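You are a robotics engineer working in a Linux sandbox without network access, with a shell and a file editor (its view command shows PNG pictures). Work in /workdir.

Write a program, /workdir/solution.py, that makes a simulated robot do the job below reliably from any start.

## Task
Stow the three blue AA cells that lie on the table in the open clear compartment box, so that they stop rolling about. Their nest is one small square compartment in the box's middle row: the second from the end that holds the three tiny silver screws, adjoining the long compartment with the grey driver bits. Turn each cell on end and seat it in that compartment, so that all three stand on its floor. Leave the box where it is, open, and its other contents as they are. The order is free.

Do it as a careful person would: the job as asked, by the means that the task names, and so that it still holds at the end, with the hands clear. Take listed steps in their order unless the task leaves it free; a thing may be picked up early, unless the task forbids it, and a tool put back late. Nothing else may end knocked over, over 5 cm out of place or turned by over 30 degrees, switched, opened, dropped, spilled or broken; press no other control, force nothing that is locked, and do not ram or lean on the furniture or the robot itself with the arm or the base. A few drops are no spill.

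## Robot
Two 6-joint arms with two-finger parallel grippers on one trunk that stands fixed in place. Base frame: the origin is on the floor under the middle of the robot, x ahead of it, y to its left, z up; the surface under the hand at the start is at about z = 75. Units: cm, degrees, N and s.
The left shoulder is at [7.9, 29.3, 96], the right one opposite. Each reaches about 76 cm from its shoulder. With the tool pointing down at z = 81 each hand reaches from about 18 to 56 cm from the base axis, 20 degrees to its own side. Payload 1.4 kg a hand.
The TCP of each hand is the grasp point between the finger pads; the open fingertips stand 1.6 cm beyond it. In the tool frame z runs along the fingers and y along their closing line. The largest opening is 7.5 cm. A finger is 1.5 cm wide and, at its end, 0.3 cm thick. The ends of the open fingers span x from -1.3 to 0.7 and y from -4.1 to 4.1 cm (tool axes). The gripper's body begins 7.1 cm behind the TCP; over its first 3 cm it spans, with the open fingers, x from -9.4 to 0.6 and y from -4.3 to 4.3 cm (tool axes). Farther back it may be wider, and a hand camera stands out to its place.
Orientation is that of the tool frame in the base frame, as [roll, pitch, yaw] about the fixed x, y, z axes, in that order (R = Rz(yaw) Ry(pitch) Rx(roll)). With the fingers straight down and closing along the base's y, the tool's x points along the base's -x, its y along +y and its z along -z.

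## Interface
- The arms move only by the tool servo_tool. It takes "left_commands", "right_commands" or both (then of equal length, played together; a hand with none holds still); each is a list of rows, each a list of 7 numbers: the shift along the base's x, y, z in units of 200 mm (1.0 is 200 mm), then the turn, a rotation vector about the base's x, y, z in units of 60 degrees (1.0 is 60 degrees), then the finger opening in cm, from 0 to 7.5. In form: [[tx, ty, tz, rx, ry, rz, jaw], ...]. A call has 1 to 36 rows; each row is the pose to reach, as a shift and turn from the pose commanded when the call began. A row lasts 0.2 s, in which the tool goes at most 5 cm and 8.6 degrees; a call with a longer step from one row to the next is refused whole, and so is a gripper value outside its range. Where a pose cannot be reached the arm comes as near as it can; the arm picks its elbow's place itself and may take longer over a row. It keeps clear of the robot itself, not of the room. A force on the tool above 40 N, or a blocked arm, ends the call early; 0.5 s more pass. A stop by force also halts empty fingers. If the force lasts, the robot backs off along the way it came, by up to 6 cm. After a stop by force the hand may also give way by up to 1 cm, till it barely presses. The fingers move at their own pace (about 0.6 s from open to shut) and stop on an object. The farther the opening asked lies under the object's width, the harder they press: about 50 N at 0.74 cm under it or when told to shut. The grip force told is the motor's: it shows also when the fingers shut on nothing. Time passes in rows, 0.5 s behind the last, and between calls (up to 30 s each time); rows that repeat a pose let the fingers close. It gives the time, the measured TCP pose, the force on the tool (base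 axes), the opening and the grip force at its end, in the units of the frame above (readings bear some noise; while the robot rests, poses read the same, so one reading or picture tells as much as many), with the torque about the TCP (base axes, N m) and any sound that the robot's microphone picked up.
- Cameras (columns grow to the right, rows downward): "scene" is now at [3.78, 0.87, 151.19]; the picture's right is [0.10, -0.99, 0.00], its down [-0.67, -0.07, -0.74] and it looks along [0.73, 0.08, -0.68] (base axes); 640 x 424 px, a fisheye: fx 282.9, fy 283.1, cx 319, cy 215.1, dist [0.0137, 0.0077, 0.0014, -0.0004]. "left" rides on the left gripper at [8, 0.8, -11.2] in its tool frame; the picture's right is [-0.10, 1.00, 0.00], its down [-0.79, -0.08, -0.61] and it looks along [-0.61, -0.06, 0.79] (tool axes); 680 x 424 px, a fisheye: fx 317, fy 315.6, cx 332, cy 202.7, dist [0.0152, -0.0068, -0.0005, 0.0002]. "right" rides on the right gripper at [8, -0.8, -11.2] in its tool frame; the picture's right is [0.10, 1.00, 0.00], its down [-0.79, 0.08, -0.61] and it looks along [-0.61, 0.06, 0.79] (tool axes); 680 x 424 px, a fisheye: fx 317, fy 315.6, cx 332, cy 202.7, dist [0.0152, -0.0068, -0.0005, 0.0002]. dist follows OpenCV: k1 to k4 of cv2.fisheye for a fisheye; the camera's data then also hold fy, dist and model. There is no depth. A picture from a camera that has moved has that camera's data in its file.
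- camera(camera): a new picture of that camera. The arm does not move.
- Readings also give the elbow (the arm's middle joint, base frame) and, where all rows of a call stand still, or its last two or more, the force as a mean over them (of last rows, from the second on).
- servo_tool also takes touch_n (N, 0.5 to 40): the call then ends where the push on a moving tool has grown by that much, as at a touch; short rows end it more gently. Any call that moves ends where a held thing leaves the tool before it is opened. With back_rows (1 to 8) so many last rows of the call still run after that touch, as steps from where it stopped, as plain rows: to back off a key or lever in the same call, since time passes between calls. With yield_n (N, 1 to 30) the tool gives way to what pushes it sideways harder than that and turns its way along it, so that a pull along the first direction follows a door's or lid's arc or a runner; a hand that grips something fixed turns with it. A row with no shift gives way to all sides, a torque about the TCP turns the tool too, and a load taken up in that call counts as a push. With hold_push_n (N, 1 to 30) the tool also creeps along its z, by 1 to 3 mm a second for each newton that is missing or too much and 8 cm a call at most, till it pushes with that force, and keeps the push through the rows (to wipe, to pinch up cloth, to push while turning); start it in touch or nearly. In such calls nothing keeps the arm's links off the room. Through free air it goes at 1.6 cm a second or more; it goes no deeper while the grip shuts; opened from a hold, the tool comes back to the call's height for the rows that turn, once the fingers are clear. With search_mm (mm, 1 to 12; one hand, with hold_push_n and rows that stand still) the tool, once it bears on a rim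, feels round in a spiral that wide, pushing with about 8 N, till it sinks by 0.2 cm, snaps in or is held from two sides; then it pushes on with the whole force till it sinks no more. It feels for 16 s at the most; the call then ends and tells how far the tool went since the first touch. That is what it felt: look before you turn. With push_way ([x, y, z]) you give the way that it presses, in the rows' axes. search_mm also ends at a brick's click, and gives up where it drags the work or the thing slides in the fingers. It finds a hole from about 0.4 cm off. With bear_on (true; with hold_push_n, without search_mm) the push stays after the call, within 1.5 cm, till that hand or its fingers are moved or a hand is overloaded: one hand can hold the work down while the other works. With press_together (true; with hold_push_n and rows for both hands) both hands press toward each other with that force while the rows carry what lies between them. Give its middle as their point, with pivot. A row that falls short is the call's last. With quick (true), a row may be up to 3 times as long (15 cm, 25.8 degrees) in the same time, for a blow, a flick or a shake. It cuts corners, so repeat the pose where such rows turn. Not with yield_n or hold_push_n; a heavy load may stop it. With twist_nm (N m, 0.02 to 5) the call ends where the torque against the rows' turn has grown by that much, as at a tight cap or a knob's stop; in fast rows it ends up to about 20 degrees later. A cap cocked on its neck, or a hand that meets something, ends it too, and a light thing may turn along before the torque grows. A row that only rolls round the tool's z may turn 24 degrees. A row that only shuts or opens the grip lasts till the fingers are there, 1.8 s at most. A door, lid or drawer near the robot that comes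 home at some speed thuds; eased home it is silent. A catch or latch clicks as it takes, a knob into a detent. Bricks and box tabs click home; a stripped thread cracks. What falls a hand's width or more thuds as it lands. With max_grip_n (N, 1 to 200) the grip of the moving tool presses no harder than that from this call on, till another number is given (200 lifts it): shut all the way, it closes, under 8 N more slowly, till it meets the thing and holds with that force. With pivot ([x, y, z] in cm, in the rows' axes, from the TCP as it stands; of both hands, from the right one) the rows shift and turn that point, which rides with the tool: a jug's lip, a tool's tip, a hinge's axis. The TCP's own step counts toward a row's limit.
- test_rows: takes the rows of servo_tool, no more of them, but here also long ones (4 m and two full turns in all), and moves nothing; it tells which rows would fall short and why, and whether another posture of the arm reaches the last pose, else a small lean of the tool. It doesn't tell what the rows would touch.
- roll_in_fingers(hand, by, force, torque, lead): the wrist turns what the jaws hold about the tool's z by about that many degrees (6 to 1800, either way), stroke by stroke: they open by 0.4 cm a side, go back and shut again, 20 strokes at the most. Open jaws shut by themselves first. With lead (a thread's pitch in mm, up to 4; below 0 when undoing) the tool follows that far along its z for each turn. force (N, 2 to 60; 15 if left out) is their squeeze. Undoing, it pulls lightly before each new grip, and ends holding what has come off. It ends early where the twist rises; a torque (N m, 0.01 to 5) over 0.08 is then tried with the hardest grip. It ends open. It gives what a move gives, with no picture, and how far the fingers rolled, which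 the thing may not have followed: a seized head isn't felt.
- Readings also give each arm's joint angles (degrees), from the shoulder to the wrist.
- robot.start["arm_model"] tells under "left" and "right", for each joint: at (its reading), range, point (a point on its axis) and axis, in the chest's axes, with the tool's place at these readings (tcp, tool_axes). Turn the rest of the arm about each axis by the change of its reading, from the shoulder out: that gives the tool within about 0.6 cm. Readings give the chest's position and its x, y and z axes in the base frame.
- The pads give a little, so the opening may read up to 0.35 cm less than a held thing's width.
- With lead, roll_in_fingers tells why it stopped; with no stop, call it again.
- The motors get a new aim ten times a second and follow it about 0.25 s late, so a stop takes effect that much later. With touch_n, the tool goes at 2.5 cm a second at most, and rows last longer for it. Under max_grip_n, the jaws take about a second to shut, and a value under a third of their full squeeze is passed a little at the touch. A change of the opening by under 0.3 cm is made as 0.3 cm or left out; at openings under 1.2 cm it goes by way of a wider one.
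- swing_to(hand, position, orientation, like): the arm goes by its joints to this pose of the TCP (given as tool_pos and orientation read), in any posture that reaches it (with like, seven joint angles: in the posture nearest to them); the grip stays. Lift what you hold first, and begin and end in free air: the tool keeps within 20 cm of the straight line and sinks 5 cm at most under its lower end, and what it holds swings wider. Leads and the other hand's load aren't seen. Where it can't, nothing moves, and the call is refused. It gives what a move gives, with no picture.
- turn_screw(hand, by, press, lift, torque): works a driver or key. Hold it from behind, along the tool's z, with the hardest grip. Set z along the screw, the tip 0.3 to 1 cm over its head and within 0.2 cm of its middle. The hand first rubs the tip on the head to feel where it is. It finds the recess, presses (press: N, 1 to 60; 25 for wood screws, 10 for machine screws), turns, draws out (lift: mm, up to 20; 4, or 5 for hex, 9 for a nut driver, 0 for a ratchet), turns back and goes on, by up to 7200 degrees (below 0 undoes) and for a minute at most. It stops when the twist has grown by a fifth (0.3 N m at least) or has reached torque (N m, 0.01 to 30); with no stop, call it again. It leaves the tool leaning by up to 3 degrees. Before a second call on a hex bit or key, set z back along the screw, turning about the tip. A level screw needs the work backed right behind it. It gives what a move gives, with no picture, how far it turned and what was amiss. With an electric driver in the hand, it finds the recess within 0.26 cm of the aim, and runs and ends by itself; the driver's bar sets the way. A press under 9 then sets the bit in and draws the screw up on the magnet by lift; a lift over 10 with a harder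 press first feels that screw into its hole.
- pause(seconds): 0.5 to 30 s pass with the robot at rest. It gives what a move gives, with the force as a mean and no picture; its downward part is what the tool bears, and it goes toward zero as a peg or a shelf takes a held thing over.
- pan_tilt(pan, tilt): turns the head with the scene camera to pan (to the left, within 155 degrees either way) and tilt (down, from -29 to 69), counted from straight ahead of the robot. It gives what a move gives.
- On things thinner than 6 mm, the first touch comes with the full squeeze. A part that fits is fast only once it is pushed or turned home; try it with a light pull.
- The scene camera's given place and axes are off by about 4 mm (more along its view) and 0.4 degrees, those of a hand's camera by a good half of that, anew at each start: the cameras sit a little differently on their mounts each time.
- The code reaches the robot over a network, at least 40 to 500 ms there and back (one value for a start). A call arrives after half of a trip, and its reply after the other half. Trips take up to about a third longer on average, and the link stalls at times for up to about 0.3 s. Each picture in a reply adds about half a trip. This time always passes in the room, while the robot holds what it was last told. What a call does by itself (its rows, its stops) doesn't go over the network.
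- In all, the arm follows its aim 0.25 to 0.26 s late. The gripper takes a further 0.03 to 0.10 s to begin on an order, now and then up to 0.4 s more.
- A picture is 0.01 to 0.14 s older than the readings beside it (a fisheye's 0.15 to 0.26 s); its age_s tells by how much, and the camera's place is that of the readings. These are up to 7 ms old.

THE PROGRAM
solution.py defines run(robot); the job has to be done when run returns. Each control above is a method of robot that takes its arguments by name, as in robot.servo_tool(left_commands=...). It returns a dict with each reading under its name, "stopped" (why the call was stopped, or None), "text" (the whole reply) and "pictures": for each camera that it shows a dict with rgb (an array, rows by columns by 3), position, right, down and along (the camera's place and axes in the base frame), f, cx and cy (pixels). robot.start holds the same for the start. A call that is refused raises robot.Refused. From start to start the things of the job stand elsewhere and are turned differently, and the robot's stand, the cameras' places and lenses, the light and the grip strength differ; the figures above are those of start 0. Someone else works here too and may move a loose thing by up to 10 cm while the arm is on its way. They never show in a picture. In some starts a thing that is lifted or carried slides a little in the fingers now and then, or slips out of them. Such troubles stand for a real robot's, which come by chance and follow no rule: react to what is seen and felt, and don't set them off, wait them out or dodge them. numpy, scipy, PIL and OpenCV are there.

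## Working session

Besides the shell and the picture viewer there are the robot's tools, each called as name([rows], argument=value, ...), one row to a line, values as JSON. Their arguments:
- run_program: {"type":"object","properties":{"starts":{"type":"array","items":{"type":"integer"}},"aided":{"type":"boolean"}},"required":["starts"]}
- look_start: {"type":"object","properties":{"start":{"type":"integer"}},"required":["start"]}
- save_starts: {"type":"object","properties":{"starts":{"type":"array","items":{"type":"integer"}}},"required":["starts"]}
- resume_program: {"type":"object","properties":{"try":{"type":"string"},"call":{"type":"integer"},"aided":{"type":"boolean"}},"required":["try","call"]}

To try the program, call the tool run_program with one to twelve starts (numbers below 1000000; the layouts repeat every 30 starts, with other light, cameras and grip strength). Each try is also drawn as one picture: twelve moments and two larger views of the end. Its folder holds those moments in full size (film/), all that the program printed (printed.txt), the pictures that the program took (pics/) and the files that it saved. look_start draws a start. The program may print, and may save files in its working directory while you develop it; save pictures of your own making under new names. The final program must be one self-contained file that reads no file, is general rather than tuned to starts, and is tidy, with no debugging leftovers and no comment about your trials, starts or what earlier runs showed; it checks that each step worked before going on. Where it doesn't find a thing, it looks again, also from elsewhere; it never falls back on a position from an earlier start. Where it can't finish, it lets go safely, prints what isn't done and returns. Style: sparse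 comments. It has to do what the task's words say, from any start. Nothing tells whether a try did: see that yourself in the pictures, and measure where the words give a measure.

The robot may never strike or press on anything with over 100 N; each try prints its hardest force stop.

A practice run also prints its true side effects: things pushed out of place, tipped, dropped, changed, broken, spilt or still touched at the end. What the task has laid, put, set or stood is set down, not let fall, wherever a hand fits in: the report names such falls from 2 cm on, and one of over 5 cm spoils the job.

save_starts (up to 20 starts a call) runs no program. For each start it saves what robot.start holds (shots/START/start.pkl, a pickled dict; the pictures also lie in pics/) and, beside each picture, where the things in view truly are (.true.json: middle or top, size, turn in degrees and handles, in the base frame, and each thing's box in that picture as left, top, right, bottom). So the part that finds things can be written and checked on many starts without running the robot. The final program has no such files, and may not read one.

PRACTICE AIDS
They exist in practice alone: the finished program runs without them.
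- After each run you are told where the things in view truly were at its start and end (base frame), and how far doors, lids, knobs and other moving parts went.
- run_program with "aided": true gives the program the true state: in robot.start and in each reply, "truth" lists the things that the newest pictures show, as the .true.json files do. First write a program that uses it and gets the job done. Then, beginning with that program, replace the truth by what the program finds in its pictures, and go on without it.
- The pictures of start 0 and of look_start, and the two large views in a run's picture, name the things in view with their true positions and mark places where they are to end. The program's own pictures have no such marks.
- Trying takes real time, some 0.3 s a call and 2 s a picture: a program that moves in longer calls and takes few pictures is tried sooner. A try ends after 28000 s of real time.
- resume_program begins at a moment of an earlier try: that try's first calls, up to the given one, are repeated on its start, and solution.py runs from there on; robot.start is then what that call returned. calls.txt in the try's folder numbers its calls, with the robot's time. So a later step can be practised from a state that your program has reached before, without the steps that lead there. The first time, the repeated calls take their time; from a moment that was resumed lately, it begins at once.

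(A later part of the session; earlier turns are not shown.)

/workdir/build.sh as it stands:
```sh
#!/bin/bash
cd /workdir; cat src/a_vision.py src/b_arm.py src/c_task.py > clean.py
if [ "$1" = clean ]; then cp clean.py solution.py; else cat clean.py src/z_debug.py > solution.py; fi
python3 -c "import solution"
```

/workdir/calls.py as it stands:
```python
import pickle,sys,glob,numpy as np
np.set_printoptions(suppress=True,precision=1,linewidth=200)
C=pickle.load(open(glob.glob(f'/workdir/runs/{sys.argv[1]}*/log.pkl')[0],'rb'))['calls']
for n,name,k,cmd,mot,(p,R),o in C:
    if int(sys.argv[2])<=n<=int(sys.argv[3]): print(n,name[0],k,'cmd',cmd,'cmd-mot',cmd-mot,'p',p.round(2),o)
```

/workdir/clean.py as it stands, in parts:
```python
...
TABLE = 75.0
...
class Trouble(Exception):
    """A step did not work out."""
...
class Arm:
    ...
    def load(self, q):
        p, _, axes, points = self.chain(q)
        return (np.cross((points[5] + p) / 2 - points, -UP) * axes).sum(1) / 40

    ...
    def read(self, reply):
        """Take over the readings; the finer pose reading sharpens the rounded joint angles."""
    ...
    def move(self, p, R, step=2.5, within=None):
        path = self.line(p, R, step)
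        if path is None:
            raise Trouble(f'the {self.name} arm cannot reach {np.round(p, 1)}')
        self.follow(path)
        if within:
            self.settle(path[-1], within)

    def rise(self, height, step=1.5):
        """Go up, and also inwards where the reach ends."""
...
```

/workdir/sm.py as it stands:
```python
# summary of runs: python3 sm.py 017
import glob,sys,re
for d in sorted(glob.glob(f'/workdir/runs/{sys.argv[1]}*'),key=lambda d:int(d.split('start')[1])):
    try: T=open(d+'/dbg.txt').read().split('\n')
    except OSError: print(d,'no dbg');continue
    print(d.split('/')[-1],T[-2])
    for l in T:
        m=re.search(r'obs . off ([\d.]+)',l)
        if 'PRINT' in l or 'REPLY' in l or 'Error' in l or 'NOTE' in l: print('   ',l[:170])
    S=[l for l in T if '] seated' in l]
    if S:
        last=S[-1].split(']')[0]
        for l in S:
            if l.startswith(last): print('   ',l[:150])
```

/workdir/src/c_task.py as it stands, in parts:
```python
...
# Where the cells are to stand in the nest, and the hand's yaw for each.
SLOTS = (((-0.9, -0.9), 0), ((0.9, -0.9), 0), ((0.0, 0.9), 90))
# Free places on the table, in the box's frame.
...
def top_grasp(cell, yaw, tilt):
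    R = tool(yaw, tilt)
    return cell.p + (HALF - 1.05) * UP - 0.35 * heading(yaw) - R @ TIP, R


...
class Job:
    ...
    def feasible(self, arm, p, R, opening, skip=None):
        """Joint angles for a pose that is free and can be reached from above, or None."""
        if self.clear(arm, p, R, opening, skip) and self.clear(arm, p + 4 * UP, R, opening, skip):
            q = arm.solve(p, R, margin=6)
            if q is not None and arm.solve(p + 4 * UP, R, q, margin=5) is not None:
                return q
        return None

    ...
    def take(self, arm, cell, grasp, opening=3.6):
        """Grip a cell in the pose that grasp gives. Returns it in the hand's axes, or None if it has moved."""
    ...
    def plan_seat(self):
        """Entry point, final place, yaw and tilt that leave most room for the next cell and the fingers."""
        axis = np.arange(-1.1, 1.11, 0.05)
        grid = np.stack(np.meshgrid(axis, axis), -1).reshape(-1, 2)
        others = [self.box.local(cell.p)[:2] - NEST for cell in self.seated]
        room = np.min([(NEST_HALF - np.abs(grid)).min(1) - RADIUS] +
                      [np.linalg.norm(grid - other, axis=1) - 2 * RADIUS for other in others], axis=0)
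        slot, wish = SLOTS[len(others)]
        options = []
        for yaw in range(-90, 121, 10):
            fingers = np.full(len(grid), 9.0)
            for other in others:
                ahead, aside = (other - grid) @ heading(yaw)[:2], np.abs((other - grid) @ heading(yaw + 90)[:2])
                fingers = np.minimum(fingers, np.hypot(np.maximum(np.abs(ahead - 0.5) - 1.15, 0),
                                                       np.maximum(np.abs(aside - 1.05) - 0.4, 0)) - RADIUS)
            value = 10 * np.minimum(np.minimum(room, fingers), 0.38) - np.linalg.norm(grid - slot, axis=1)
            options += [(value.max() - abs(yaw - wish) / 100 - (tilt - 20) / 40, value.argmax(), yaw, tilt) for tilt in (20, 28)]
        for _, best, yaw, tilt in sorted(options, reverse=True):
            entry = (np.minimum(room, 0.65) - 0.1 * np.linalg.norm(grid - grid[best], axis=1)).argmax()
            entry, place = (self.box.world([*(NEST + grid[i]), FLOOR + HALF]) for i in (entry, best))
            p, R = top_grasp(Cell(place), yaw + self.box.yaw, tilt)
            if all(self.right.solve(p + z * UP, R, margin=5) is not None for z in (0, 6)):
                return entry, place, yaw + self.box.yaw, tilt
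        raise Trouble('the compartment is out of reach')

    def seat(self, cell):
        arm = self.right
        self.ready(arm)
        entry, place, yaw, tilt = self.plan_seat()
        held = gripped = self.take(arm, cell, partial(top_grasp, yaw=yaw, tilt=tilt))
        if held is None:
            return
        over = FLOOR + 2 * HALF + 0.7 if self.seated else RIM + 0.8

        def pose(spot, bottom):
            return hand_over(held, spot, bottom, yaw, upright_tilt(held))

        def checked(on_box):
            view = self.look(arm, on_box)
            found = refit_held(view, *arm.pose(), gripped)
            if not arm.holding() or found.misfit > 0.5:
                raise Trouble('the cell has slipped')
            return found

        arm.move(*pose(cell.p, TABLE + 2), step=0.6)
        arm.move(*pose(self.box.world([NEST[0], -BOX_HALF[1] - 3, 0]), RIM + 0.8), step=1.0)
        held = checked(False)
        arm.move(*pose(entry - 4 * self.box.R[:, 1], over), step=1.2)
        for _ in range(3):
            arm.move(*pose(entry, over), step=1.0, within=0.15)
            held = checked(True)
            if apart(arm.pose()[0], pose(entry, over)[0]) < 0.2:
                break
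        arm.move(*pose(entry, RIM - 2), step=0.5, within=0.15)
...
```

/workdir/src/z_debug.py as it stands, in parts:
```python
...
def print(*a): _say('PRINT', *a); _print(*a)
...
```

```bash
cd /workdir && python3 - <<'E'
s=open('src/c_task.py').read()
s=s.replace("SLOTS = (((-0.9, -0.9), 0), ((0.9, -0.9), 0), ((0.0, 0.9), 90))","SLOTS = (((-1.05, -1.0), 0), ((1.0, -1.0), 0), ((0.0, 0.9), 90))")
s=s.replace("value = 10 * np.minimum(np.minimum(room, fingers), 0.38)","value = 10 * np.minimum(np.minimum(room + 0.1, fingers), 0.36)")
s=s.replace('''        held = gripped = self.take(arm, cell, partial(top_grasp, yaw=yaw, tilt=tilt))
        if held is None:
            return
''','''        ways = sorted(product(range(-180, 181, 10), (tilt, 10, 35)), key=lambda way: abs(way[0] - yaw) + 6 * abs(way[1] - tilt))
        way = next((way for way in ways if self.feasible(arm, *top_grasp(cell, *way), 3.6, cell) is not None), None)
        if way is None:
            raise Trouble('the standing cell is out of reach')
        held = gripped = self.take(arm, cell, partial(top_grasp, yaw=way[0], tilt=way[1]))
        if held is None:
            return
''')
s=s.replace('''        arm.move(*pose(cell.p, TABLE + 2), step=0.6)
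''','''        arm.rise(2, 0.6)
''')
s=s.replace("product(range(-180, 181, 10), (tilt, 10, 35)), key=lambda way: abs(way[0] - yaw) + 6 * abs(way[1] - tilt))","range(-120, 121, 10), key=lambda way: abs(way - yaw))")
s=s.replace("self.feasible(arm, *top_grasp(cell, *way), 3.6, cell)","self.feasible(arm, *top_grasp(cell, way, tilt), 3.6, cell)")
s=s.replace("partial(top_grasp, yaw=way[0], tilt=way[1])","partial(top_grasp, yaw=way, tilt=tilt)")
s=s.replace("for yaw in range(-90, 121, 10):","for yaw in range(-60, 111, 10):")
open('src/c_task.py','w').write(s)
E
./build.sh; grep -n "ways" src/c_task.py
```

```text
156:        # The wrist can only lean back once it has arrived and turned sideways.
420:        ways = sorted(range(-120, 121, 10), key=lambda way: abs(way - yaw))
421:        way = next((way for way in ways if self.feasible(arm, *top_grasp(cell, way, tilt), 3.6, cell) is not None), None)
```

run_program(starts=[4,5,7,9,10,11], aided=true)

```text
start 4: the program ran to its end; ended at 532 s after 264 calls; force stops 0; side effects: none; picture: runs/018_start4/film.png
truly, at the start (base frame, cm): aa battery middle [57.6, 19.3, 75.7], turned -20.0 degrees; spare compartment top [47.9, -16.6, 75.2], turned 90.0 degrees; aa battery middle [32.3, -38.2, 75.7], turned 137.0 degrees; aa battery middle [38.4, 8.0, 75.7], turned -62.0 degrees; bit holder middle [40.9, -15.1, 75.6], turned 88.0 degrees; flat driver bit middle [42.1, -17.4, 75.5], turned -90.0 degrees; cross driver bit middle [42.1, -16.4, 75.5], turned -92.0 degrees; steel bolt middle [40.8, -9.3, 75.4], turned 96.0 degrees; steel bolt middle [40.5, -8.9, 75.4], turned -83.0 degrees; steel bolt middle [40.7, -7.8, 75.4], turned 94.0 degrees; brass bolt middle [41.1, -7.2, 75.4], turned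 -88.0 degrees; steel bolt middle [40.8, -6.3, 75.4], turned 89.0 degrees; compartment box middle [46.8, -10.0, 76.9], turned 90.0 degrees; nylon wing screw middle [40.5, -4.9, 75.5], turned 90.0 degrees; nylon wing screw middle [40.7, -4.0, 75.5], turned -90.0 degrees; nylon wing screw middle [40.5, -3.1, 75.5], turned 90.0 degrees
truly, at the end (base frame, cm): aa battery middle [47.8, -16.0, 77.7], turned 144.0 degrees; spare compartment top [48.0, -16.6, 75.2], turned 90.0 degrees; aa battery middle [46.8, -17.5, 77.7], turned 164.0 degrees; aa battery middle [49.0, -17.5, 77.7], turned 164.0 degrees; flat driver bit middle [42.1, -17.4, 75.5], turned -90.0 degrees; cross driver bit middle [42.1, -16.4, 75.5], turned -92.0 degrees; bit holder middle [41.0, -15.1, 75.6], turned 88.0 degrees; rudder middle [63.4, 50.7, 90.6], turned to 0.0 degrees (shut 0.0, open 25.0); elevator middle [64.1, 50.9, 84.2], turned to -0.0 degrees (shut 0.0, open 25.0); servo lead hank middle [54.6, -20.2, 76.7], turned 90.0 degrees; steel bolt middle [40.8, -9.3, 75.4], turned 97.0 degrees; steel bolt middle [40.5, -8.9, 75.4], turned -83.0 degrees; steel bolt middle [40.7, -7.8, 75.4], turned 94.0 degrees; compartment box middle [46.8, -10.0, 76.9], turned 90.0 degrees; servo lead hank middle [54.6, -13.9, 76.4], turned 90.0 degrees; tail wheel middle [65.8, 50.6, 76.3], turned to -0.0 degrees (shut 0.0, open 360.0)
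truly, parts that move: rudder turns from 0 (shut) to 25 (open) degrees: 0 at the start, 0 to 0 on the way, 0 at the end; elevator turns from 0 (shut) to 25 (open) degrees: -0 at the start, -0 to -0 on the way, -0 at the end; tail wheel turns from 0 (shut) to 360 (open) degrees: -0 at the start, -0 to -0 on the way, -0 at the end; compartment box lid turns from 0 (shut) to 181 (open) degrees: 181 at the start, 181 to 181 on the way, 181 at the end; left box catch turns from 0 (shut) to 80 (open) degrees: 80 at the start, 80 to 80 on the way, 80 at the end
seated 3

start 5: the program ran to its end; ended at 582 s after 367 calls; force stops 0; side effects: none; picture: runs/018_start5/film.png
truly, at the start (base frame, cm): aa battery middle [61.0, 16.2, 75.7], turned 111.0 degrees; spare compartment top [52.9, -11.6, 75.2], turned 90.0 degrees; aa battery middle [53.0, -31.7, 75.7], turned -13.0 degrees; aa battery middle [48.1, 26.4, 75.7], turned 173.0 degrees; nylon wing screw middle [45.7, 1.0, 75.5], turned -90.0 degrees; nylon wing screw middle [45.5, 0.1, 75.5], turned 90.0 degrees; bit holder middle [45.9, -10.1, 75.6], turned 88.0 degrees; steel bolt middle [45.8, -1.3, 75.4], turned 89.0 degrees; flat driver bit middle [47.1, -12.4, 75.5], turned -90.0 degrees; cross driver bit middle [47.1, -11.4, 75.5], turned -92.0 degrees; steel bolt middle [45.8, -4.3, 75.4], turned 96.0 degrees; steel bolt middle [45.5, -3.9, 75.4], turned -83.0 degrees; steel bolt middle [45.7, -2.8, 75.4], turned 94.0 degrees; compartment box middle [51.8, -5.0, 76.9], turned 90.0 degrees; servo lead hank middle [59.6, -1.0, 76.4], turned 90.0 degrees; servo lead hank middle [59.6, -15.2, 76.7], turned 90.0 degrees
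truly, at the end (base frame, cm): aa battery middle [51.7, -24.7, 77.5], turned 137.0 degrees; spare compartment top [52.9, -11.6, 75.2], turned 90.0 degrees; aa battery middle [51.9, -12.6, 77.7], turned 131.0 degrees; aa battery middle [46.2, -32.1, 77.5], turned 92.0 degrees; short screw middle [45.6, -16.8, 75.4], turned 141.0 degrees; short screw middle [47.7, -16.5, 75.4], turned -6.0 degrees; short screw middle [46.8, -15.6, 75.4], turned -82.0 degrees; flat driver bit middle [47.1, -12.4, 75.5], turned -90.0 degrees; cross driver bit middle [47.1, -11.4, 75.5], turned -92.0 degrees; bit holder middle [45.9, -10.1, 75.6], turned 88.0 degrees; rudder middle [68.4, 55.7, 90.6], turned to 0.0 degrees (shut 0.0, open 25.0); black screw middle [45.0, -7.2, 75.5], turned 44.0 degrees
truly, parts that move: rudder turns from 0 (shut) to 25 (open) degrees: 0 at the start, 0 to 0 on the way, 0 at the end; compartment box lid turns from 0 (shut) to 181 (open) degrees: 181 at the start, 181 to 181 on the way, 181 at the end
Setback: the right arm cannot reach [ 53.5 -11.2  86.6]
Setback: the right arm cannot reach [ 53.6 -11.2  86.5]
Setback: the right arm cannot reach [ 53.6 -11.2  86.5]
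Setback: the cell is not where it was
Setback: the right arm cannot reach [ 53.4 -11.2  86.6]
Setback: the right arm cannot reach [ 53.5 -11.2  86.5]
seated 1

start 7: the program ran to its end; ended at 483 s after 265 calls; force stops 0; side effects: none; picture: runs/018_start7/film.png
truly, at the start (base frame, cm): aa battery middle [54.0, 26.1, 75.7], turned 49.0 degrees; spare compartment top [48.0, -6.6, 75.2], turned 90.0 degrees; aa battery middle [53.0, -32.2, 75.7], turned -157.0 degrees; aa battery middle [34.6, 32.7, 75.7], turned -140.0 degrees; bit holder middle [40.9, -5.1, 75.6], turned 88.0 degrees; black screw middle [40.0, -2.2, 75.5], turned 44.0 degrees; flat driver bit middle [42.1, -7.4, 75.5], turned -90.0 degrees; cross driver bit middle [42.1, -6.4, 75.5], turned -92.0 degrees; steel bolt middle [40.8, 0.7, 75.4], turned 96.0 degrees; steel bolt middle [40.5, 1.1, 75.4], turned -83.0 degrees; black screw middle [42.5, -0.7, 75.5], turned 83.0 degrees; steel bolt middle [40.7, 2.2, 75.4], turned 94.0 degrees; brass bolt middle [41.1, 2.9, 75.4], turned -88.0 degrees; steel bolt middle [40.8, 3.7, 75.4], turned 89.0 degrees; nylon wing screw middle [40.5, 5.1, 75.5], turned 90.0 degrees; nylon wing screw middle [40.7, 6.0, 75.5], turned -90.0 degrees
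truly, at the end (base frame, cm): aa battery middle [49.0, -7.6, 77.7], turned 164.0 degrees; spare compartment top [48.0, -6.6, 75.2], turned 90.0 degrees; aa battery middle [46.9, -7.5, 77.7], turned 164.0 degrees; aa battery middle [48.1, -5.9, 77.7], turned 164.0 degrees; hex nut middle [39.6, 11.6, 75.4], turned 130.0 degrees; hex nut middle [41.2, 12.0, 75.4], turned 176.0 degrees; rudder middle [63.4, 60.7, 90.6], turned to 0.0 degrees (shut 0.0, open 25.0); hex nut middle [39.6, 9.9, 75.4], turned 107.0 degrees; hex nut middle [41.2, 10.3, 75.4], turned 153.0 degrees; nylon wing screw middle [40.7, 7.8, 75.5], turned -90.0 degrees; elevator middle [64.1, 60.9, 84.2], turned to -0.0 degrees (shut 0.0, open 25.0); flat driver bit middle [42.1, -7.4, 75.5], turned -90.0 degrees; nylon wing screw middle [40.5, 6.9, 75.5], turned 90.0 degrees; pliers middle [65.8, -41.7, 75.8], turned -118.0 degrees; cross driver bit middle [42.1, -6.4, 75.5], turned -92.0 degrees; nylon wing screw middle [40.7, 6.0, 75.5], turned -90.0 degrees
truly, parts that move: rudder turns from 0 (shut) to 25 (open) degrees: 0 at the start, 0 to 0 on the way, 0 at the end; elevator turns from 0 (shut) to 25 (open) degrees: -0 at the start, -0 to -0 on the way, -0 at the end; servo tester power button slides from 0 (shut) to 2 (open) mm: -0 at the start, -0 to -0 on the way, -0 at the end; servo tester knob turns from -120 (shut) to 120 (open) degrees: -120 at the start, -120 to -120 on the way, -120 at the end; kitchen scale tare button slides from 0 (shut) to 2 (open) mm: -0 at the start, -0 to -0 on the way, -0 at the end; compartment box lid turns from 0 (shut) to 181 (open) degrees: 181 at the start, 181 to 181 on the way, 181 at the end; left box catch turns from 0 (shut) to 80 (open) degrees: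 80 at the start, 80 to 80 on the way, 80 at the end
seated 3

start 9: the program ran to its end; ended at 530 s after 326 calls; force stops 0; side effects: none; picture: runs/018_start9/film.png
truly, at the start (base frame, cm): aa battery middle [40.0, 26.8, 75.7], turned 36.0 degrees; spare compartment top [52.9, -11.6, 75.2], turned 90.0 degrees; aa battery middle [57.6, -31.6, 75.7], turned -156.0 degrees; aa battery middle [51.6, 19.2, 75.7], turned -126.0 degrees; bit holder middle [45.9, -10.1, 75.6], turned 88.0 degrees; cross driver bit middle [47.1, -11.4, 75.5], turned -92.0 degrees; flat driver bit middle [47.1, -12.4, 75.5], turned -90.0 degrees; steel bolt middle [45.5, -3.9, 75.4], turned -83.0 degrees; steel bolt middle [45.7, -2.8, 75.4], turned 94.0 degrees; nylon wing screw middle [45.7, 1.0, 75.5], turned -90.0 degrees; steel bolt middle [45.8, -1.3, 75.4], turned 89.0 degrees; compartment box middle [51.8, -5.0, 76.9], turned 90.0 degrees; servo lead hank middle [59.6, -15.2, 76.7], turned 90.0 degrees; servo lead hank middle [59.6, -8.9, 76.4], turned 90.0 degrees; servo lead hank middle [59.6, -1.0, 76.4], turned 90.0 degrees; compartment box lid middle [70.1, -5.0, 78.0], turned to 181.0 degrees (shut 0.0, open 181.0)
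truly, at the end (base frame, cm): aa battery middle [53.0, -10.8, 77.7], turned 166.0 degrees; spare compartment top [53.4, -11.9, 75.2], turned 91.0 degrees; aa battery middle [53.5, -12.2, 77.5], turned -152.0 degrees; aa battery middle [54.8, -13.2, 77.7], turned 162.0 degrees; flat driver bit middle [47.6, -12.7, 75.5], turned -89.0 degrees; bit holder middle [46.4, -10.7, 75.7], turned 90.0 degrees; cross driver bit middle [47.6, -11.8, 75.5], turned -91.0 degrees; rudder middle [68.4, 55.7, 90.6], turned to 0.0 degrees (shut 0.0, open 25.0)
truly, parts that move: compartment box lid turns from 0 (shut) to 181 (open) degrees: 181 at the start, 181 to 181 on the way, 181 at the end; rudder turns from 0 (shut) to 25 (open) degrees: 0 at the start, 0 to 0 on the way, 0 at the end; kitchen scale tare button slides from 0 (shut) to 2 (open) mm: -0 at the start, -0 to -0 on the way, -0 at the end; servo tester power button slides from 0 (shut) to 2 (open) mm: -0 at the start, -0 to -0 on the way, -0 at the end; servo tester knob turns from -120 (shut) to 120 (open) degrees: -120 at the start, -120 to -120 on the way, -120 at the end; left box catch turns from 0 (shut) to 80 (open) degrees: 80 at the start, 80 to 80 on the way, 80 at the end
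Setback: something is in the way of the right hand
seated 3

start 10: the program ran to its end; ended at 466 s after 255 calls; force stops 0; side effects: none; picture: runs/018_start10/film.png
truly, at the start (base frame, cm): aa battery middle [37.2, 29.5, 75.7], turned -52.0 degrees; spare compartment top [43.0, -6.6, 75.2], turned 90.0 degrees; aa battery middle [28.3, -20.8, 75.7], turned 81.0 degrees; aa battery middle [44.3, 27.1, 75.7], turned 152.0 degrees; black screw middle [35.0, -2.2, 75.5], turned 44.0 degrees; bit holder middle [35.9, -5.1, 75.6], turned 88.0 degrees; cross driver bit middle [37.1, -6.4, 75.5], turned -92.0 degrees; flat driver bit middle [37.1, -7.4, 75.5], turned -90.0 degrees; steel bolt middle [35.8, 0.7, 75.4], turned 96.0 degrees; steel bolt middle [35.5, 1.1, 75.4], turned -83.0 degrees; black screw middle [37.4, -0.7, 75.5], turned 83.0 degrees; steel bolt middle [35.7, 2.2, 75.4], turned 94.0 degrees; brass bolt middle [36.1, 2.8, 75.4], turned -88.0 degrees; steel bolt middle [35.8, 3.7, 75.4], turned 89.0 degrees; nylon wing screw middle [35.5, 5.1, 75.5], turned 90.0 degrees; nylon wing screw middle [35.7, 6.0, 75.5], turned -90.0 degrees
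truly, at the end (base frame, cm): aa battery middle [43.0, -5.8, 77.7], turned 164.0 degrees; spare compartment top [43.0, -6.6, 75.2], turned 90.0 degrees; aa battery middle [42.0, -7.6, 77.7], turned 164.0 degrees; aa battery middle [44.0, -7.5, 77.7], turned 164.0 degrees; rudder middle [58.4, 60.7, 90.6], turned to 0.0 degrees (shut 0.0, open 25.0); hex nut middle [34.6, 11.6, 75.4], turned 130.0 degrees; hex nut middle [34.6, 9.9, 75.4], turned 107.0 degrees; elevator middle [59.1, 60.9, 84.2], turned to -0.0 degrees (shut 0.0, open 25.0); pliers middle [60.8, -41.7, 75.8], turned -118.0 degrees; nylon wing screw middle [35.7, 7.8, 75.5], turned -90.0 degrees; nylon wing screw middle [35.5, 6.9, 75.5], turned 90.0 degrees; nylon wing screw middle [35.7, 6.0, 75.5], turned -90.0 degrees; flat driver bit middle [37.1, -7.4, 75.5], turned -90.0 degrees; nylon wing screw middle [35.5, 5.1, 75.5], turned 90.0 degrees; cross driver bit middle [37.1, -6.4, 75.5], turned -92.0 degrees; tail wheel middle [60.8, 60.6, 76.3], turned to -0.0 degrees (shut 0.0, open 360.0)
truly, parts that move: rudder turns from 0 (shut) to 25 (open) degrees: 0 at the start, 0 to 0 on the way, 0 at the end; elevator turns from 0 (shut) to 25 (open) degrees: -0 at the start, -0 to -0 on the way, -0 at the end; tail wheel turns from 0 (shut) to 360 (open) degrees: -0 at the start, -0 to -0 on the way, -0 at the end; compartment box lid turns from 0 (shut) to 181 (open) degrees: 181 at the start, 181 to 181 on the way, 181 at the end
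seated 3

start 11: the program ran to its end; ended at 424 s after 261 calls; force stops 0; side effects: none; picture: runs/018_start11/film.png
truly, at the start (base frame, cm): aa battery middle [56.4, 20.7, 75.7], turned 1.0 degrees; spare compartment top [52.9, -11.6, 75.2], turned 90.0 degrees; aa battery middle [55.6, -25.1, 75.7], turned -85.0 degrees; aa battery middle [42.8, 10.9, 75.7], turned -2.0 degrees; bit holder middle [45.9, -10.1, 75.6], turned 88.0 degrees; flat driver bit middle [47.1, -12.4, 75.5], turned -90.0 degrees; cross driver bit middle [47.1, -11.4, 75.5], turned -92.0 degrees; steel bolt middle [45.5, -3.9, 75.4], turned -83.0 degrees; black screw middle [47.4, -5.7, 75.5], turned 83.0 degrees; steel bolt middle [45.8, -1.3, 75.4], turned 89.0 degrees; nylon wing screw middle [45.5, 0.1, 75.5], turned 90.0 degrees; nylon wing screw middle [45.7, 1.0, 75.5], turned -90.0 degrees; nylon wing screw middle [45.5, 1.9, 75.5], turned 90.0 degrees; compartment box middle [51.8, -5.0, 76.9], turned 90.0 degrees; nylon wing screw middle [45.7, 2.8, 75.5], turned -90.0 degrees; rudder middle [68.4, 55.7, 90.6], turned to 0.0 degrees (shut 0.0, open 25.0)
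truly, at the end (base frame, cm): aa battery middle [53.6, -10.5, 77.7], turned 164.0 degrees; spare compartment top [52.9, -11.6, 75.2], turned 90.0 degrees; aa battery middle [52.0, -12.7, 77.7], turned 164.0 degrees; aa battery middle [54.0, -12.7, 77.7], turned 164.0 degrees; flat driver bit middle [47.1, -12.4, 75.5], turned -90.0 degrees; rudder middle [68.4, 55.7, 90.6], turned to 0.0 degrees (shut 0.0, open 25.0); cross driver bit middle [47.1, -11.4, 75.5], turned -92.0 degrees; bit holder middle [45.9, -10.1, 75.6], turned 88.0 degrees; elevator middle [69.1, 55.9, 84.2], turned to -0.0 degrees (shut 0.0, open 25.0)
truly, parts that move: rudder turns from 0 (shut) to 25 (open) degrees: 0 at the start, 0 to 0 on the way, 0 at the end; compartment box lid turns from 0 (shut) to 181 (open) degrees: 181 at the start, 181 to 181 on the way, 181 at the end; elevator turns from 0 (shut) to 25 (open) degrees: -0 at the start, -0 to -0 on the way, -0 at the end; left box catch turns from 0 (shut) to 80 (open) degrees: 80 at the start, 80 to 80 on the way, 80 at the end
seated 3
```

```bash
cd /workdir; python3 sm.py 018
```

```text
018_start4 [264 532s] end cpu 19
    [261 524s] seated [-1.17 -0.94] moved [-0.02 -0.14] score 0.95 err [0.03 0.04 0.  ] yaw 164.0 tilt 90
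    [261 524s] seated [ 0.95 -0.84] moved [-0.02  0.1 ] score 0.83 err [-0.05  0.14  0.  ] yaw 164.0 tilt 90
    [261 524s] seated [-0.14  0.59] moved [-0.1  -0.18] score 0.90 err [0.06 0.07 0.  ] yaw 144.0 tilt 90
018_start5 [367 582s] end cpu 22
    [149 249s] PRINT Setback: the right arm cannot reach [ 53.5 -11.2  86.6]
    [221 365s] PRINT Setback: the right arm cannot reach [ 53.6 -11.2  86.5]
    [248 405s] PRINT Setback: the right arm cannot reach [ 53.6 -11.2  86.5]
    [266 430s] PRINT Setback: the cell is not where it was
    [286 456s] PRINT Setback: the right arm cannot reach [ 53.4 -11.2  86.6]
    [354 564s] PRINT Setback: the right arm cannot reach [ 53.5 -11.2  86.5]
    [80 124s] seated [-1.11 -0.99] moved [-0.14 -0.06] score 0.96 err [-0.01  0.09  0.  ] yaw 170.0 tilt 90
018_start7 [265 483s] end cpu 18
    [262 476s] seated [-1.09 -0.93] moved [ 0.02 -0.02] score 0.85 err [0.01 0.05 0.  ] yaw 164.0 tilt 90
    [262 476s] seated [ 1.06 -1.11] moved [ 0.02 -0.06] score 0.82 err [ 0.06 -0.03  0.  ] yaw 164.0 tilt 90
    [262 476s] seated [0.09 0.65] moved [-0.02 -0.26] score 0.80 err [-0.01  0.03  0.  ] yaw 164.0 tilt 90
018_start9 [326 530s] end cpu 21
    [268 450s] PRINT Setback: something is in the way of the right hand
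    [323 523s] seated [-0.38 -0.38] moved [0.5  0.46] score 0.62 err [-0.46  0.01  0.2 ] yaw -152.0 tilt 58
    [323 523s] seated [ 1.33 -1.47] moved [ 0.26 -0.5 ] score 0.85 err [-0.03 -0.04  0.  ] yaw 162.0 tilt 90
    [323 523s] seated [-0.4   0.95] moved [-0.18 -0.1 ] score 0.72 err [ 0.   -0.06  0.  ] yaw 166.0 tilt 90
018_start10 [255 465s] end cpu 20
    [252 458s] seated [-0.97 -1.04] moved [ 0.14 -0.1 ] score 0.91 err [0.03 0.04 0.  ] yaw 164.0 tilt 90
    [252 458s] seated [ 0.97 -0.97] moved [-0.06 -0.06] score 0.79 err [-0.03  0.01  0.  ] yaw 164.0 tilt 90
    [252 458s] seated [0.02 0.71] moved [ 0.06 -0.22] score 0.77 err [ 0.02 -0.01  0.  ] yaw 164.0 tilt 90
018_start11 [261 424s] end cpu 18
    [258 418s] seated [-1.   -1.07] moved [0.1  0.02] score 0.93 err [-0.    0.11  0.  ] yaw 164.0 tilt 90
    [258 418s] seated [ 1.05 -0.98] moved [0.02 0.1 ] score 0.84 err [0.05 0.2  0.  ] yaw 164.0 tilt 90
    [258 418s] seated [0.6  1.02] moved [ 0.14 -0.1 ] score 0.79 err [-0. -0.  0.] yaw 164.0 tilt 90
```

```bash
cd /workdir && grep -E 'plan|held|seated|down|grip|PRINT|fix' runs/018_start9/dbg.txt | cut -c1-165 | awk -F'[[ ]' '$2>=236' | head -34;  python3 calls.py 018_start9 256 280; grep -E 'plan|held \[|cal' runs/018_start5/dbg.txt | cut -c1-150| head -9
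```

```text
[237 411s] down [0.12 0.11 0.14]
[238 412s] grip 4.5 4.49 tip [  0.26 -18.92  78.56]
[239 414s] plan [0.15 0.85] [0.  0.9] (np.float64(91.0), 20)
[241 421s]   fix 0.66 [0. 0. 0.] [0. 0. 0.]
[246 427s] grip 0 1.28 tip [  0.09 -19.41  78.9 ]
[249 430s]   fix 0.50 [0. 0. 0.] [0. 0. 0.]
[249 430s] held [0.83 0.01 3.2 ] d [0.02 0.01 0.09] tilt 19.8 loc [  1.05 -15.96  82.15] yaw 110 lean 0 mis 0.17 ev 0.0 err [-0.05  0.74 -0.25] yaw 21.0 tilt 90
[255 437s]   fix 0.81 [-0.01 -0.32 -0.11] [-0.16 -0.18  0.03]
[255 437s] held [0.82 0.   3.21] d [0.02 0.   0.1 ] tilt 19.5 loc [ 1.21 -5.9  83.45] yaw -175 lean 0 mis 0.09 ev 0.0 err [ 0.01  0.4  -0.35] yaw -63.0 tilt 90
[261 442s]   fix 0.80 [0.08 0.07 0.09] [ 0.15 -0.31  0.06]
[261 442s] held [0.82 0.01 3.21] d [0.02 0.01 0.1 ] tilt 19.4 loc [ 1.13 -5.56 83.01] yaw 101 lean 0 mis 0.09 ev 0.0 err [ 0.13  0.44 -0.29] yaw -63.0 tilt 90
[263 443s]   fix 0.83 [-0.03 -0.15 -0.  ] [-0.19  0.2  -0.08]
[263 443s] held [0.82 0.01 3.21] d [0.02 0.01 0.1 ] tilt 19.5 loc [ 1.14 -5.86 83.37] yaw -119 lean 1 mis 0.09 ev 0.0 err [ 0.04  0.44 -0.33] yaw -84.0 tilt 89
[268 450s] PRINT Setback: something is in the way of the right hand
[276 464s] down [ 0.08  0.06 -0.03]
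[277 465s] grip 2.2800000000000002 2.29 tip [  0.26 -19.8   78.75]
[286 480s]   fix 0.86 [-0.17  0.32  0.05] [ 0.25  0.02 -0.01]
[286 480s] plan [0.15 0.85] [0.  0.9] (np.float64(91.0), 20)
[288 485s]   fix 0.67 [0. 0. 0.] [0. 0. 0.]
[292 491s] grip 0 1.28 tip [  0.13 -19.54  78.84]
[295 494s]   fix 0.53 [0. 0. 0.] [0. 0. 0.]
[295 494s] held [0.71 0.01 3.2 ] d [-0.01  0.01  0.03] tilt 19.3 loc [  1.13 -15.9   82.26] yaw 99 lean 1 mis 0.18 ev 0.0 err [-0.17  0.7  -0.14] yaw 35.0 tilt 90
[298 498s]   fix 0.81 [ 0.13 -0.28 -0.02] [-0.33 -0.13  0.1 ]
[298 498s] held [0.73 0.01 3.24] d [0.01 0.01 0.06] tilt 19.6 loc [ 1.43 -5.79 83.32] yaw -96 lean 1 mis 0.05 ev 0.0 err [ 0.03  0.41 -0.38] yaw -60.0 tilt 89
[304 504s]   fix 0.76 [-0.49  0.14 -0.09] [ 0.22  0.   -0.77]
[310 510s]   fix 0.78 [-0.03  0.06 -0.01] [-0.03 -0.02 -0.08]
[319 519s] down [-0.18  0.13 -0.3 ]
[320 520s] grip 1.9 1.88 tip [ 1.05 -5.88 79.02]
[323 523s]   fix 0.78 [-0.1   0.02  0.03] [-0.21 -0.01 -0.2 ]
[323 523s] seated [-0.38 -0.38] moved [0.5  0.46] score 0.62 err [-0.46  0.01  0.2 ] yaw -152.0 tilt 58
[323 523s] seated [ 1.33 -1.47] moved [ 0.26 -0.5 ] score 0.85 err [-0.03 -0.04  0.  ] yaw 162.0 tilt 90
[323 523s] seated [-0.4   0.95] moved [-0.18 -0.1 ] score 0.72 err [ 0.   -0.06  0.  ] yaw 166.0 tilt 90
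256 r 1 cmd [ 21.1  57.6  43.9  71.3  71.2 -66.8] cmd-mot [ 0.3  0.9 -1.4  0.3 -0.3 -0.1] p [ 53.7 -11.4  86.7] 1.28
257 r 1 cmd [ 21.1  57.8  43.5  71.4  72.2 -66.8] cmd-mot [ 0.3  1.  -0.9  0.3  0.4 -0.2] p [ 54.  -11.3  87. ] 1.28
258 r 1 cmd [ 21.1  57.9  45.   71.5  72.2 -66.8] cmd-mot [ 0.2  0.6 -0.3 -0.   0.2 -0.2] p [ 53.4 -11.4  86.2] 1.28
259 r 1 cmd [ 20.3  56.3  44.4  70.9  71.3 -66.8] cmd-mot [-0.2 -0.7 -1.3  0.3 -0.2  0. ] p [ 53.6 -11.4  86.3] 1.28
260 r 1 cmd [ 20.5  56.9  45.7  70.6  71.5 -66.8] cmd-mot [-0.1  0.3 -0.9  0.6 -0.  -0. ] p [ 53.6 -11.4  86.2] 1.28
262 r 1 cmd [ 20.4  57.7  44.4  71.5  72.5 -65.5] cmd-mot [-0.1  0.7 -0.7  0.3  0.2  0.1] p [ 53.8 -11.4  86.7] 1.28
264 r 8 cmd [ 20.4  58.5  52.7  62.4  71.4 -66.4] cmd-mot [-0.2  1.1  1.9  1.8  0.6 -0.1] p [ 55.4 -10.6  84. ] 1.28
265 r 1 cmd [ 21.2  58.8  53.7  63.6  72.2 -66.4] cmd-mot [0.3 1.9 1.8 3.5 1.2 0.3] p [ 55.2 -10.7  84. ] 1.28
266 r 1 cmd [ 21.3  59.4  53.7  63.9  72.6 -65.8] cmd-mot [0.2 2.8 1.4 4.1 1.  0.8] p [ 55.2 -10.6  83.9] 1.28
267 r 1 cmd [ 20.5  59.5  53.7  63.9  72.8 -65.6] cmd-mot [-0.3  2.8  1.4  4.   1.1  0.9] p [ 55.1 -10.7  83.9] 1.28
268 r 1 cmd [ 20.8  56.5  52.3  59.9  71.7 -66.5] cmd-mot [ 0.  -0.2  0.4  0.1  0.3  0.1] p [ 55.3 -10.6  84.1] 1.28
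269 r 33 cmd [  4.5  49.1  71.9  57.7  70.1 -81.2] cmd-mot [-0.1  0.6 -0.1  0.2 -0.2 -0.3] p [ 52.9 -25.2  81.9] 1.28
270 r 2 cmd [  5.3  49.6  72.5  56.7  70.1 -81.2] cmd-mot [ 0.4  0.3  0.5 -0.6 -0.2 -0.1] p [ 52.8 -25.2  81.3] 1.28
271 r 1 cmd [  5.3  49.9  72.9  56.   71.1 -81.2] cmd-mot [ 0.3  0.3  0.7 -0.6  0.4 -0.1] p [ 52.9 -25.2  81. ] 1.28
272 r 1 cmd [  5.3  49.9  73.3  55.4  71.1 -81.2] cmd-mot [ 0.2  0.3  0.4 -0.5  0.4 -0.2] p [ 52.8 -25.2  80.7] 1.28
273 r 1 cmd [  5.3  50.3  73.4  55.   71.1 -81.2] cmd-mot [ 0.2  0.5  0.6 -0.5  0.4 -0.1] p [ 52.9 -25.1  80.6] 1.28
274 r 1 cmd [  5.3  50.5  73.7  54.6  71.1 -81.2] cmd-mot [ 0.2  0.7  0.6 -0.6  0.4 -0.1] p [ 52.9 -25.1  80.5] 1.28
275 r 2 cmd [  5.3  50.8  74.   54.2  71.1 -81.2] cmd-mot [ 0.2  1.   0.8 -0.9  0.4 -0.1] p [ 52.9 -25.1  80.5] 1.28
276 r 1 cmd [  5.1  49.6  73.2  55.   70.8 -81.1] cmd-mot [-0.  -0.1  0.1 -0.2  0.1 -0. ] p [ 53.  -25.1  80.5] 1.28
277 r 2 cmd [  5.1  49.6  73.2  55.   70.8 -81.1] cmd-mot [ 0.  -0.1  0.1 -0.1  0.1  0. ] p [ 52.9 -25.1  80.5] 2.29
278 r 6 cmd [  5.1  47.1  70.3  59.7  70.8 -81.1] cmd-mot [ 0.  -1.1 -0.3  0.5 -0.   0. ] p [ 53.  -25.1  82.7] 2.29
279 r 3 cmd [  4.6  44.6  60.8  71.8  70.8 -81.1] cmd-mot [-0.2 -0.3 -1.5  1.  -0.   0. ] p [ 52.9 -25.1  88.8] 2.29
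280 r 16 cmd [-24.9  -1.1 107.8  73.8  91.8 -21.4] cmd-mot [-0.5 -0.1 -0.6  0.9  0.3  0.1] p [ 26.9 -41.9  96.8] 7.48
[23 47s] cal right [0.87 0.86 0.89 0.84 0.9  0.82 0.97 0.56] [-0.01  0.17  0.05] 7
[31 63s] carry r [  0.   -19.5   75.71] yaw -90 tilt -47 held [-0.35  0.    1.75]
[42 84s] plan [-0.65 -0.7 ] [-1.05 -1.  ] (np.float64(0.0), 20)
[52 98s] held [0.66 0.05 3.26] d [-0.01  0.05  0.09] tilt 18.6 loc [  0.88 -16.01  82.17] yaw 1 lean 1 mis 0.09 ev 0.0 err [ 0.08  0.19 -0.13] yaw 113
[55 102s] held [0.66 0.03 3.22] d [-0.    0.03  0.05] tilt 19.4 loc [ 0.2  -7.4  82.16] yaw -166 lean 1 mis 0.08 ev 0.0 err [-0.    0.1  -0.04] yaw 17
[59 105s] held [0.67 0.02 3.23] d [0.   0.02 0.06] tilt 19.4 loc [ 0.5  -7.22 82.16] yaw 99 lean 0 mis 0.09 ev 0.0 err [-0.    0.08 -0.04] yaw 149.0 t
[96 156s] cal left [0.86 0.81 0.9  0.78 0.87] [-0.19 -0.1   0.3 ] 3
[105 172s] carry l [-12.9   16.    75.71] yaw 240 tilt 42 held [0.2  0.   1.36]
[128 211s] carry r [  0.   -19.5   75.71] yaw -90 tilt -47 held [-0.31 -0.    1.77]
```

```bash
cd /workdir && grep -h cal runs/018*/dbg.txt | cut -c1-110; cat > t32.py <<'E'
import pickle,glob,numpy as np
np.set_printoptions(suppress=True,precision=2,linewidth=200)
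rows=[]
for f in glob.glob('runs/01[578]*/log.pkl'):
    C=pickle.load(open(f,'rb'))['calls'];last={}
    for n,name,k,cmd,mot,pose,o in C:
        if name in last:
            pn,pc,pm,po=last[name];d=cmd-pc
            rows.append((cmd[2],k,d[2],(cmd-mot)[2],(mot-pm)[2],np.abs(d).max(),(pc-pm)[2],n-pn,name=='left'))
        last[name]=n,cmd,mot,o
R=np.array(rows)
for lo,hi in((38,46),(46,52),(52,58),(58,66),(66,80),(80,100),(100,150)):
    m=(R[:,0]>lo)&(R[:,0]<=hi);out=[]
    for nm,mm in(('up',(R[:,2]>1)&(R[:,1]<12)),('down',(R[:,2]<-1)&(R[:,1]<12)),('hold',R[:,5]<1e-6)):
        r=R[m&mm]
        if len(r): out.append('%s n%d resid %s'%(nm,len(r),np.percentile(r[:,3],[10,50,90]))+(' crept %s'%np.percentile(r[:,4],[10,50,90]) if nm=='hold' else ''))
    print(lo,hi,' | '.join(out))
E
python3 t32.py; python3 calls.py 018_start9 249 256;  python3 calls.py 018_start9 295 322
```

```text
[21 48s] cal right [0.89 0.89 0.91 0.9  0.9  0.93 0.59] [0.08 0.14 0.02] 5
[101 185s] cal left [0.9  0.89 0.93 0.72 0.87] [-0.13 -0.01  0.3 ] 3
[23 48s] cal right [0.79 0.8  0.81 0.76 0.86 0.73 0.94] [-0.15  0.11  0.36] 6
[107 182s] cal left [0.8  0.77 0.84 0.8  0.85] [-0.12 -0.05  0.28] 4
[23 53s] cal right [0.85 0.89 0.85 0.84 0.85 0.78 0.97 0.73] [-0.14 -0.05  0.27] 6
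[110 232s] cal left [0.85 0.82 0.87 0.78 0.86] [-0.08  0.26 -0.04] 4
[23 47s] cal right [0.87 0.86 0.89 0.84 0.9  0.82 0.97 0.56] [-0.01  0.17  0.05] 7
[96 156s] cal left [0.86 0.81 0.9  0.78 0.87] [-0.19 -0.1   0.3 ] 3
[23 52s] cal right [0.89 0.88 0.92 0.89 0.9  0.83 0.93] [-0.35 -0.25  0.55] 5
[106 203s] cal left [0.91 0.9  0.91 0.74 0.87] [-0.09  0.01  0.52] 4
[23 50s] cal right [0.88 0.8  0.84 0.81 0.86 0.78 0.88] [-0.65  0.09  0.49] 6
[113 199s] cal left [0.83 0.82 0.88 0.75 0.88] [-0.13  0.12  0.33] 3
38 46 up n2 resid [-0.87 -0.64 -0.41] | down n18 resid [-1.11 -0.73 -0.2 ] | hold n1 resid [-0.07 -0.07 -0.07] crept [-0.09 -0.09 -0.09]
46 52 up n12 resid [-0.26  0.27  0.71] | down n24 resid [-1.31 -0.46  0.11] | hold n5 resid [-0.47  0.19  0.32] crept [-0.13  0.3   0.39]
52 58 up n24 resid [-0.41  0.13  0.71] | down n28 resid [-1.39 -0.41  0.14] | hold n12 resid [-0.26  0.03  0.58] crept [-0.13 -0.01  0.09]
58 66 up n30 resid [-0.33  0.19  0.61] | down n44 resid [-1.14 -0.71 -0.17] | hold n22 resid [-0.01  0.09  0.45] crept [-0.31 -0.01  0.09]
66 80 up n55 resid [-0.17  0.31  0.63] | down n88 resid [-1.12 -0.67 -0.28] | hold n37 resid [-0.09  0.06  0.33] crept [-0.06  0.    0.09]
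80 100 up n59 resid [0.01 0.29 0.69] | down n112 resid [-0.91 -0.54 -0.17] | hold n54 resid [-0.15  0.07  0.3 ] crept [-0.07 -0.    0.21]
100 150 up n73 resid [0.   0.21 0.49] | down n48 resid [-0.79 -0.49 -0.23] | hold n81 resid [-0.32  0.08  0.31] crept [-0.08 -0.    0.09]
250 r 6 cmd [ 16.2  53.7  52.   69.2  71.7 -70.2] cmd-mot [ 0.2  0.5 -0.2  0.2  0.4  0.2] p [ 53.9 -15.3  86.7] 1.28
251 r 4 cmd [ 20.6  57.4  45.3  70.8  72.1 -65.5] cmd-mot [ 0.1  0.8 -1.   0.4  0.4  0.2] p [ 53.6 -11.3  86.6] 1.28
252 r 1 cmd [ 19.9  57.5  44.9  70.9  72.1 -65.5] cmd-mot [-0.3  0.7 -1.4  1.   0.2  0. ] p [ 53.7 -11.3  86.3] 1.28
253 r 1 cmd [ 19.8  57.5  44.4  71.3  71.2 -66.2] cmd-mot [-0.2  0.6 -1.5  0.7 -0.4 -0.1] p [ 53.7 -11.5  86.4] 1.28
254 r 1 cmd [ 20.6  56.   44.3  71.3  71.2 -66.2] cmd-mot [ 0.2 -0.7 -1.1  0.2 -0.4 -0.1] p [ 53.8 -11.4  86.9] 1.28
256 r 1 cmd [ 21.1  57.6  43.9  71.3  71.2 -66.8] cmd-mot [ 0.3  0.9 -1.4  0.3 -0.3 -0.1] p [ 53.7 -11.4  86.7] 1.28
296 r 6 cmd [ 16.3  54.   51.6  69.5  72.3 -70.3] cmd-mot [ 0.   0.4  0.1 -0.1  0.2 -0. ] p [ 53.9 -15.3  86.7] 1.28
297 r 4 cmd [ 20.7  57.8  44.5  71.3  72.7 -65.7] cmd-mot [ 0.1  0.3  0.1 -0.1  0.4  0.4] p [ 53.8 -11.3  86.7] 1.28
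299 r 8 cmd [ 20.7  58.3  52.9  62.4  71.2 -67. ] cmd-mot [ 0.1  1.1  0.5 -3.  -0.1 -0.6] p [ 52.9 -11.7  83.2] 1.28
300 r 1 cmd [ 20.7  58.7  53.   61.4  72.1 -67.1] cmd-mot [-0.2  0.2  0.4 -2.4  1.  -0.7] p [ 53.1 -11.5  82.1] 1.28
301 r 1 cmd [ 20.3  57.   53.   61.4  72.4 -67.1] cmd-mot [-0.6 -1.4  0.3 -1.9  1.2 -0.5] p [ 53.3 -11.4  82.2] 1.28
302 r 1 cmd [ 20.2  56.6  52.3  61.4  72.6 -67.1] cmd-mot [-0.5 -1.4  0.5 -1.5  0.9 -0.3] p [ 54.  -11.3  82.8] 1.28
303 r 1 cmd [ 20.7  57.9  51.8  62.9  71.7 -66.8] cmd-mot [-0.  -0.2 -0.  -0.1  0.1  0. ] p [ 53.9 -11.3  82.8] 1.28
305 r 2 cmd [ 20.2  58.8  52.2  62.4  72.6 -66.8] cmd-mot [-0.3  0.7 -0.1 -0.4  0.8  0. ] p [ 53.4 -11.2  82.5] 1.28
306 r 1 cmd [ 20.1  58.9  51.7  62.4  72.8 -66.1] cmd-mot [-0.4  0.5 -0.4 -0.3  0.9  0.3] p [ 53.5 -11.2  82.4] 1.28
307 r 1 cmd [ 20.   57.5  51.7  62.4  73.  -66.1] cmd-mot [-0.5 -0.7 -0.9  0.2  1.1 -0. ] p [ 53.5 -11.3  82.3] 1.28
308 r 1 cmd [ 20.   57.5  51.3  62.9  73.1 -66.8] cmd-mot [-0.5 -0.8 -1.1  0.4  1.3 -0.2] p [ 53.5 -11.3  82.3] 1.28
309 r 1 cmd [ 20.5  58.1  52.4  62.5  71.9 -66.6] cmd-mot [-0.1 -0.1  0.  -0.1  0.2 -0. ] p [ 53.5 -11.3  82.3] 1.28
311 r 2 cmd [ 20.2  59.2  52.9  61.5  72.6 -66.6] cmd-mot [-0.3  0.1  0.7 -0.9  0.8 -0.1] p [ 53.4 -11.3  81.7] 1.28
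312 r 1 cmd [ 20.1  58.1  53.5  60.7  72.8 -66.6] cmd-mot [-0.4 -1.   0.6 -0.8  1.  -0.2] p [ 53.5 -11.2  81.5] 1.28
313 r 1 cmd [ 20.1  58.1  53.9  60.   72.8 -66.6] cmd-mot [-0.4 -1.   1.  -1.4  1.  -0.1] p [ 53.5 -11.2  81.5] 1.28
314 r 2 cmd [ 20.1  59.7  54.5  59.2  72.8 -66.6] cmd-mot [-0.4  0.6 -0.3 -0.6  0.9 -0.2] p [ 53.3 -11.4  80.6] 1.28
315 r 1 cmd [ 20.1  59.8  53.9  59.   72.8 -66.6] cmd-mot [-0.4  0.4 -0.2 -1.2  0.9 -0.2] p [ 53.4 -11.3  80.6] 1.28
316 r 1 cmd [ 20.1  59.8  54.8  58.4  72.8 -66.6] cmd-mot [-0.4  0.5  0.4 -1.2  1.  -0.1] p [ 53.5 -11.3  80.5] 1.28
317 r 1 cmd [ 20.1  60.1  55.1  57.8  72.8 -66.6] cmd-mot [-0.4  0.8  0.6 -1.7  1.  -0.2] p [ 53.5 -11.3  80.5] 1.28
318 r 2 cmd [ 20.1  60.4  55.4  57.2  72.8 -66.6] cmd-mot [-0.4  1.   0.9 -2.2  1.  -0.2] p [ 53.5 -11.3  80.5] 1.28
319 r 1 cmd [ 20.5  59.2  54.5  59.4  71.8 -66.3] cmd-mot [-0.2 -0.4  1.  -1.1  0.2 -0.1] p [ 53.5 -11.3  80.7] 1.28
320 r 2 cmd [ 20.5  59.2  54.5  59.4  71.8 -66.3] cmd-mot [-0.1 -0.4  1.1 -1.1  0.3 -0. ] p [ 53.5 -11.2  80.7] 1.88
321 r 6 cmd [ 20.2  57.8  50.   64.8  71.8 -66.3] cmd-mot [-0.2 -1.2 -0.1  0.1  0.3 -0. ] p [ 53.5 -11.2  82.7] 1.88
322 r 3 cmd [ 20.2  57.6  43.9  71.2  71.8 -66.3] cmd-mot [-0.  -0.6 -1.1  0.6  0.3 -0. ] p [ 53.5 -11.3  85.7] 7.45
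```

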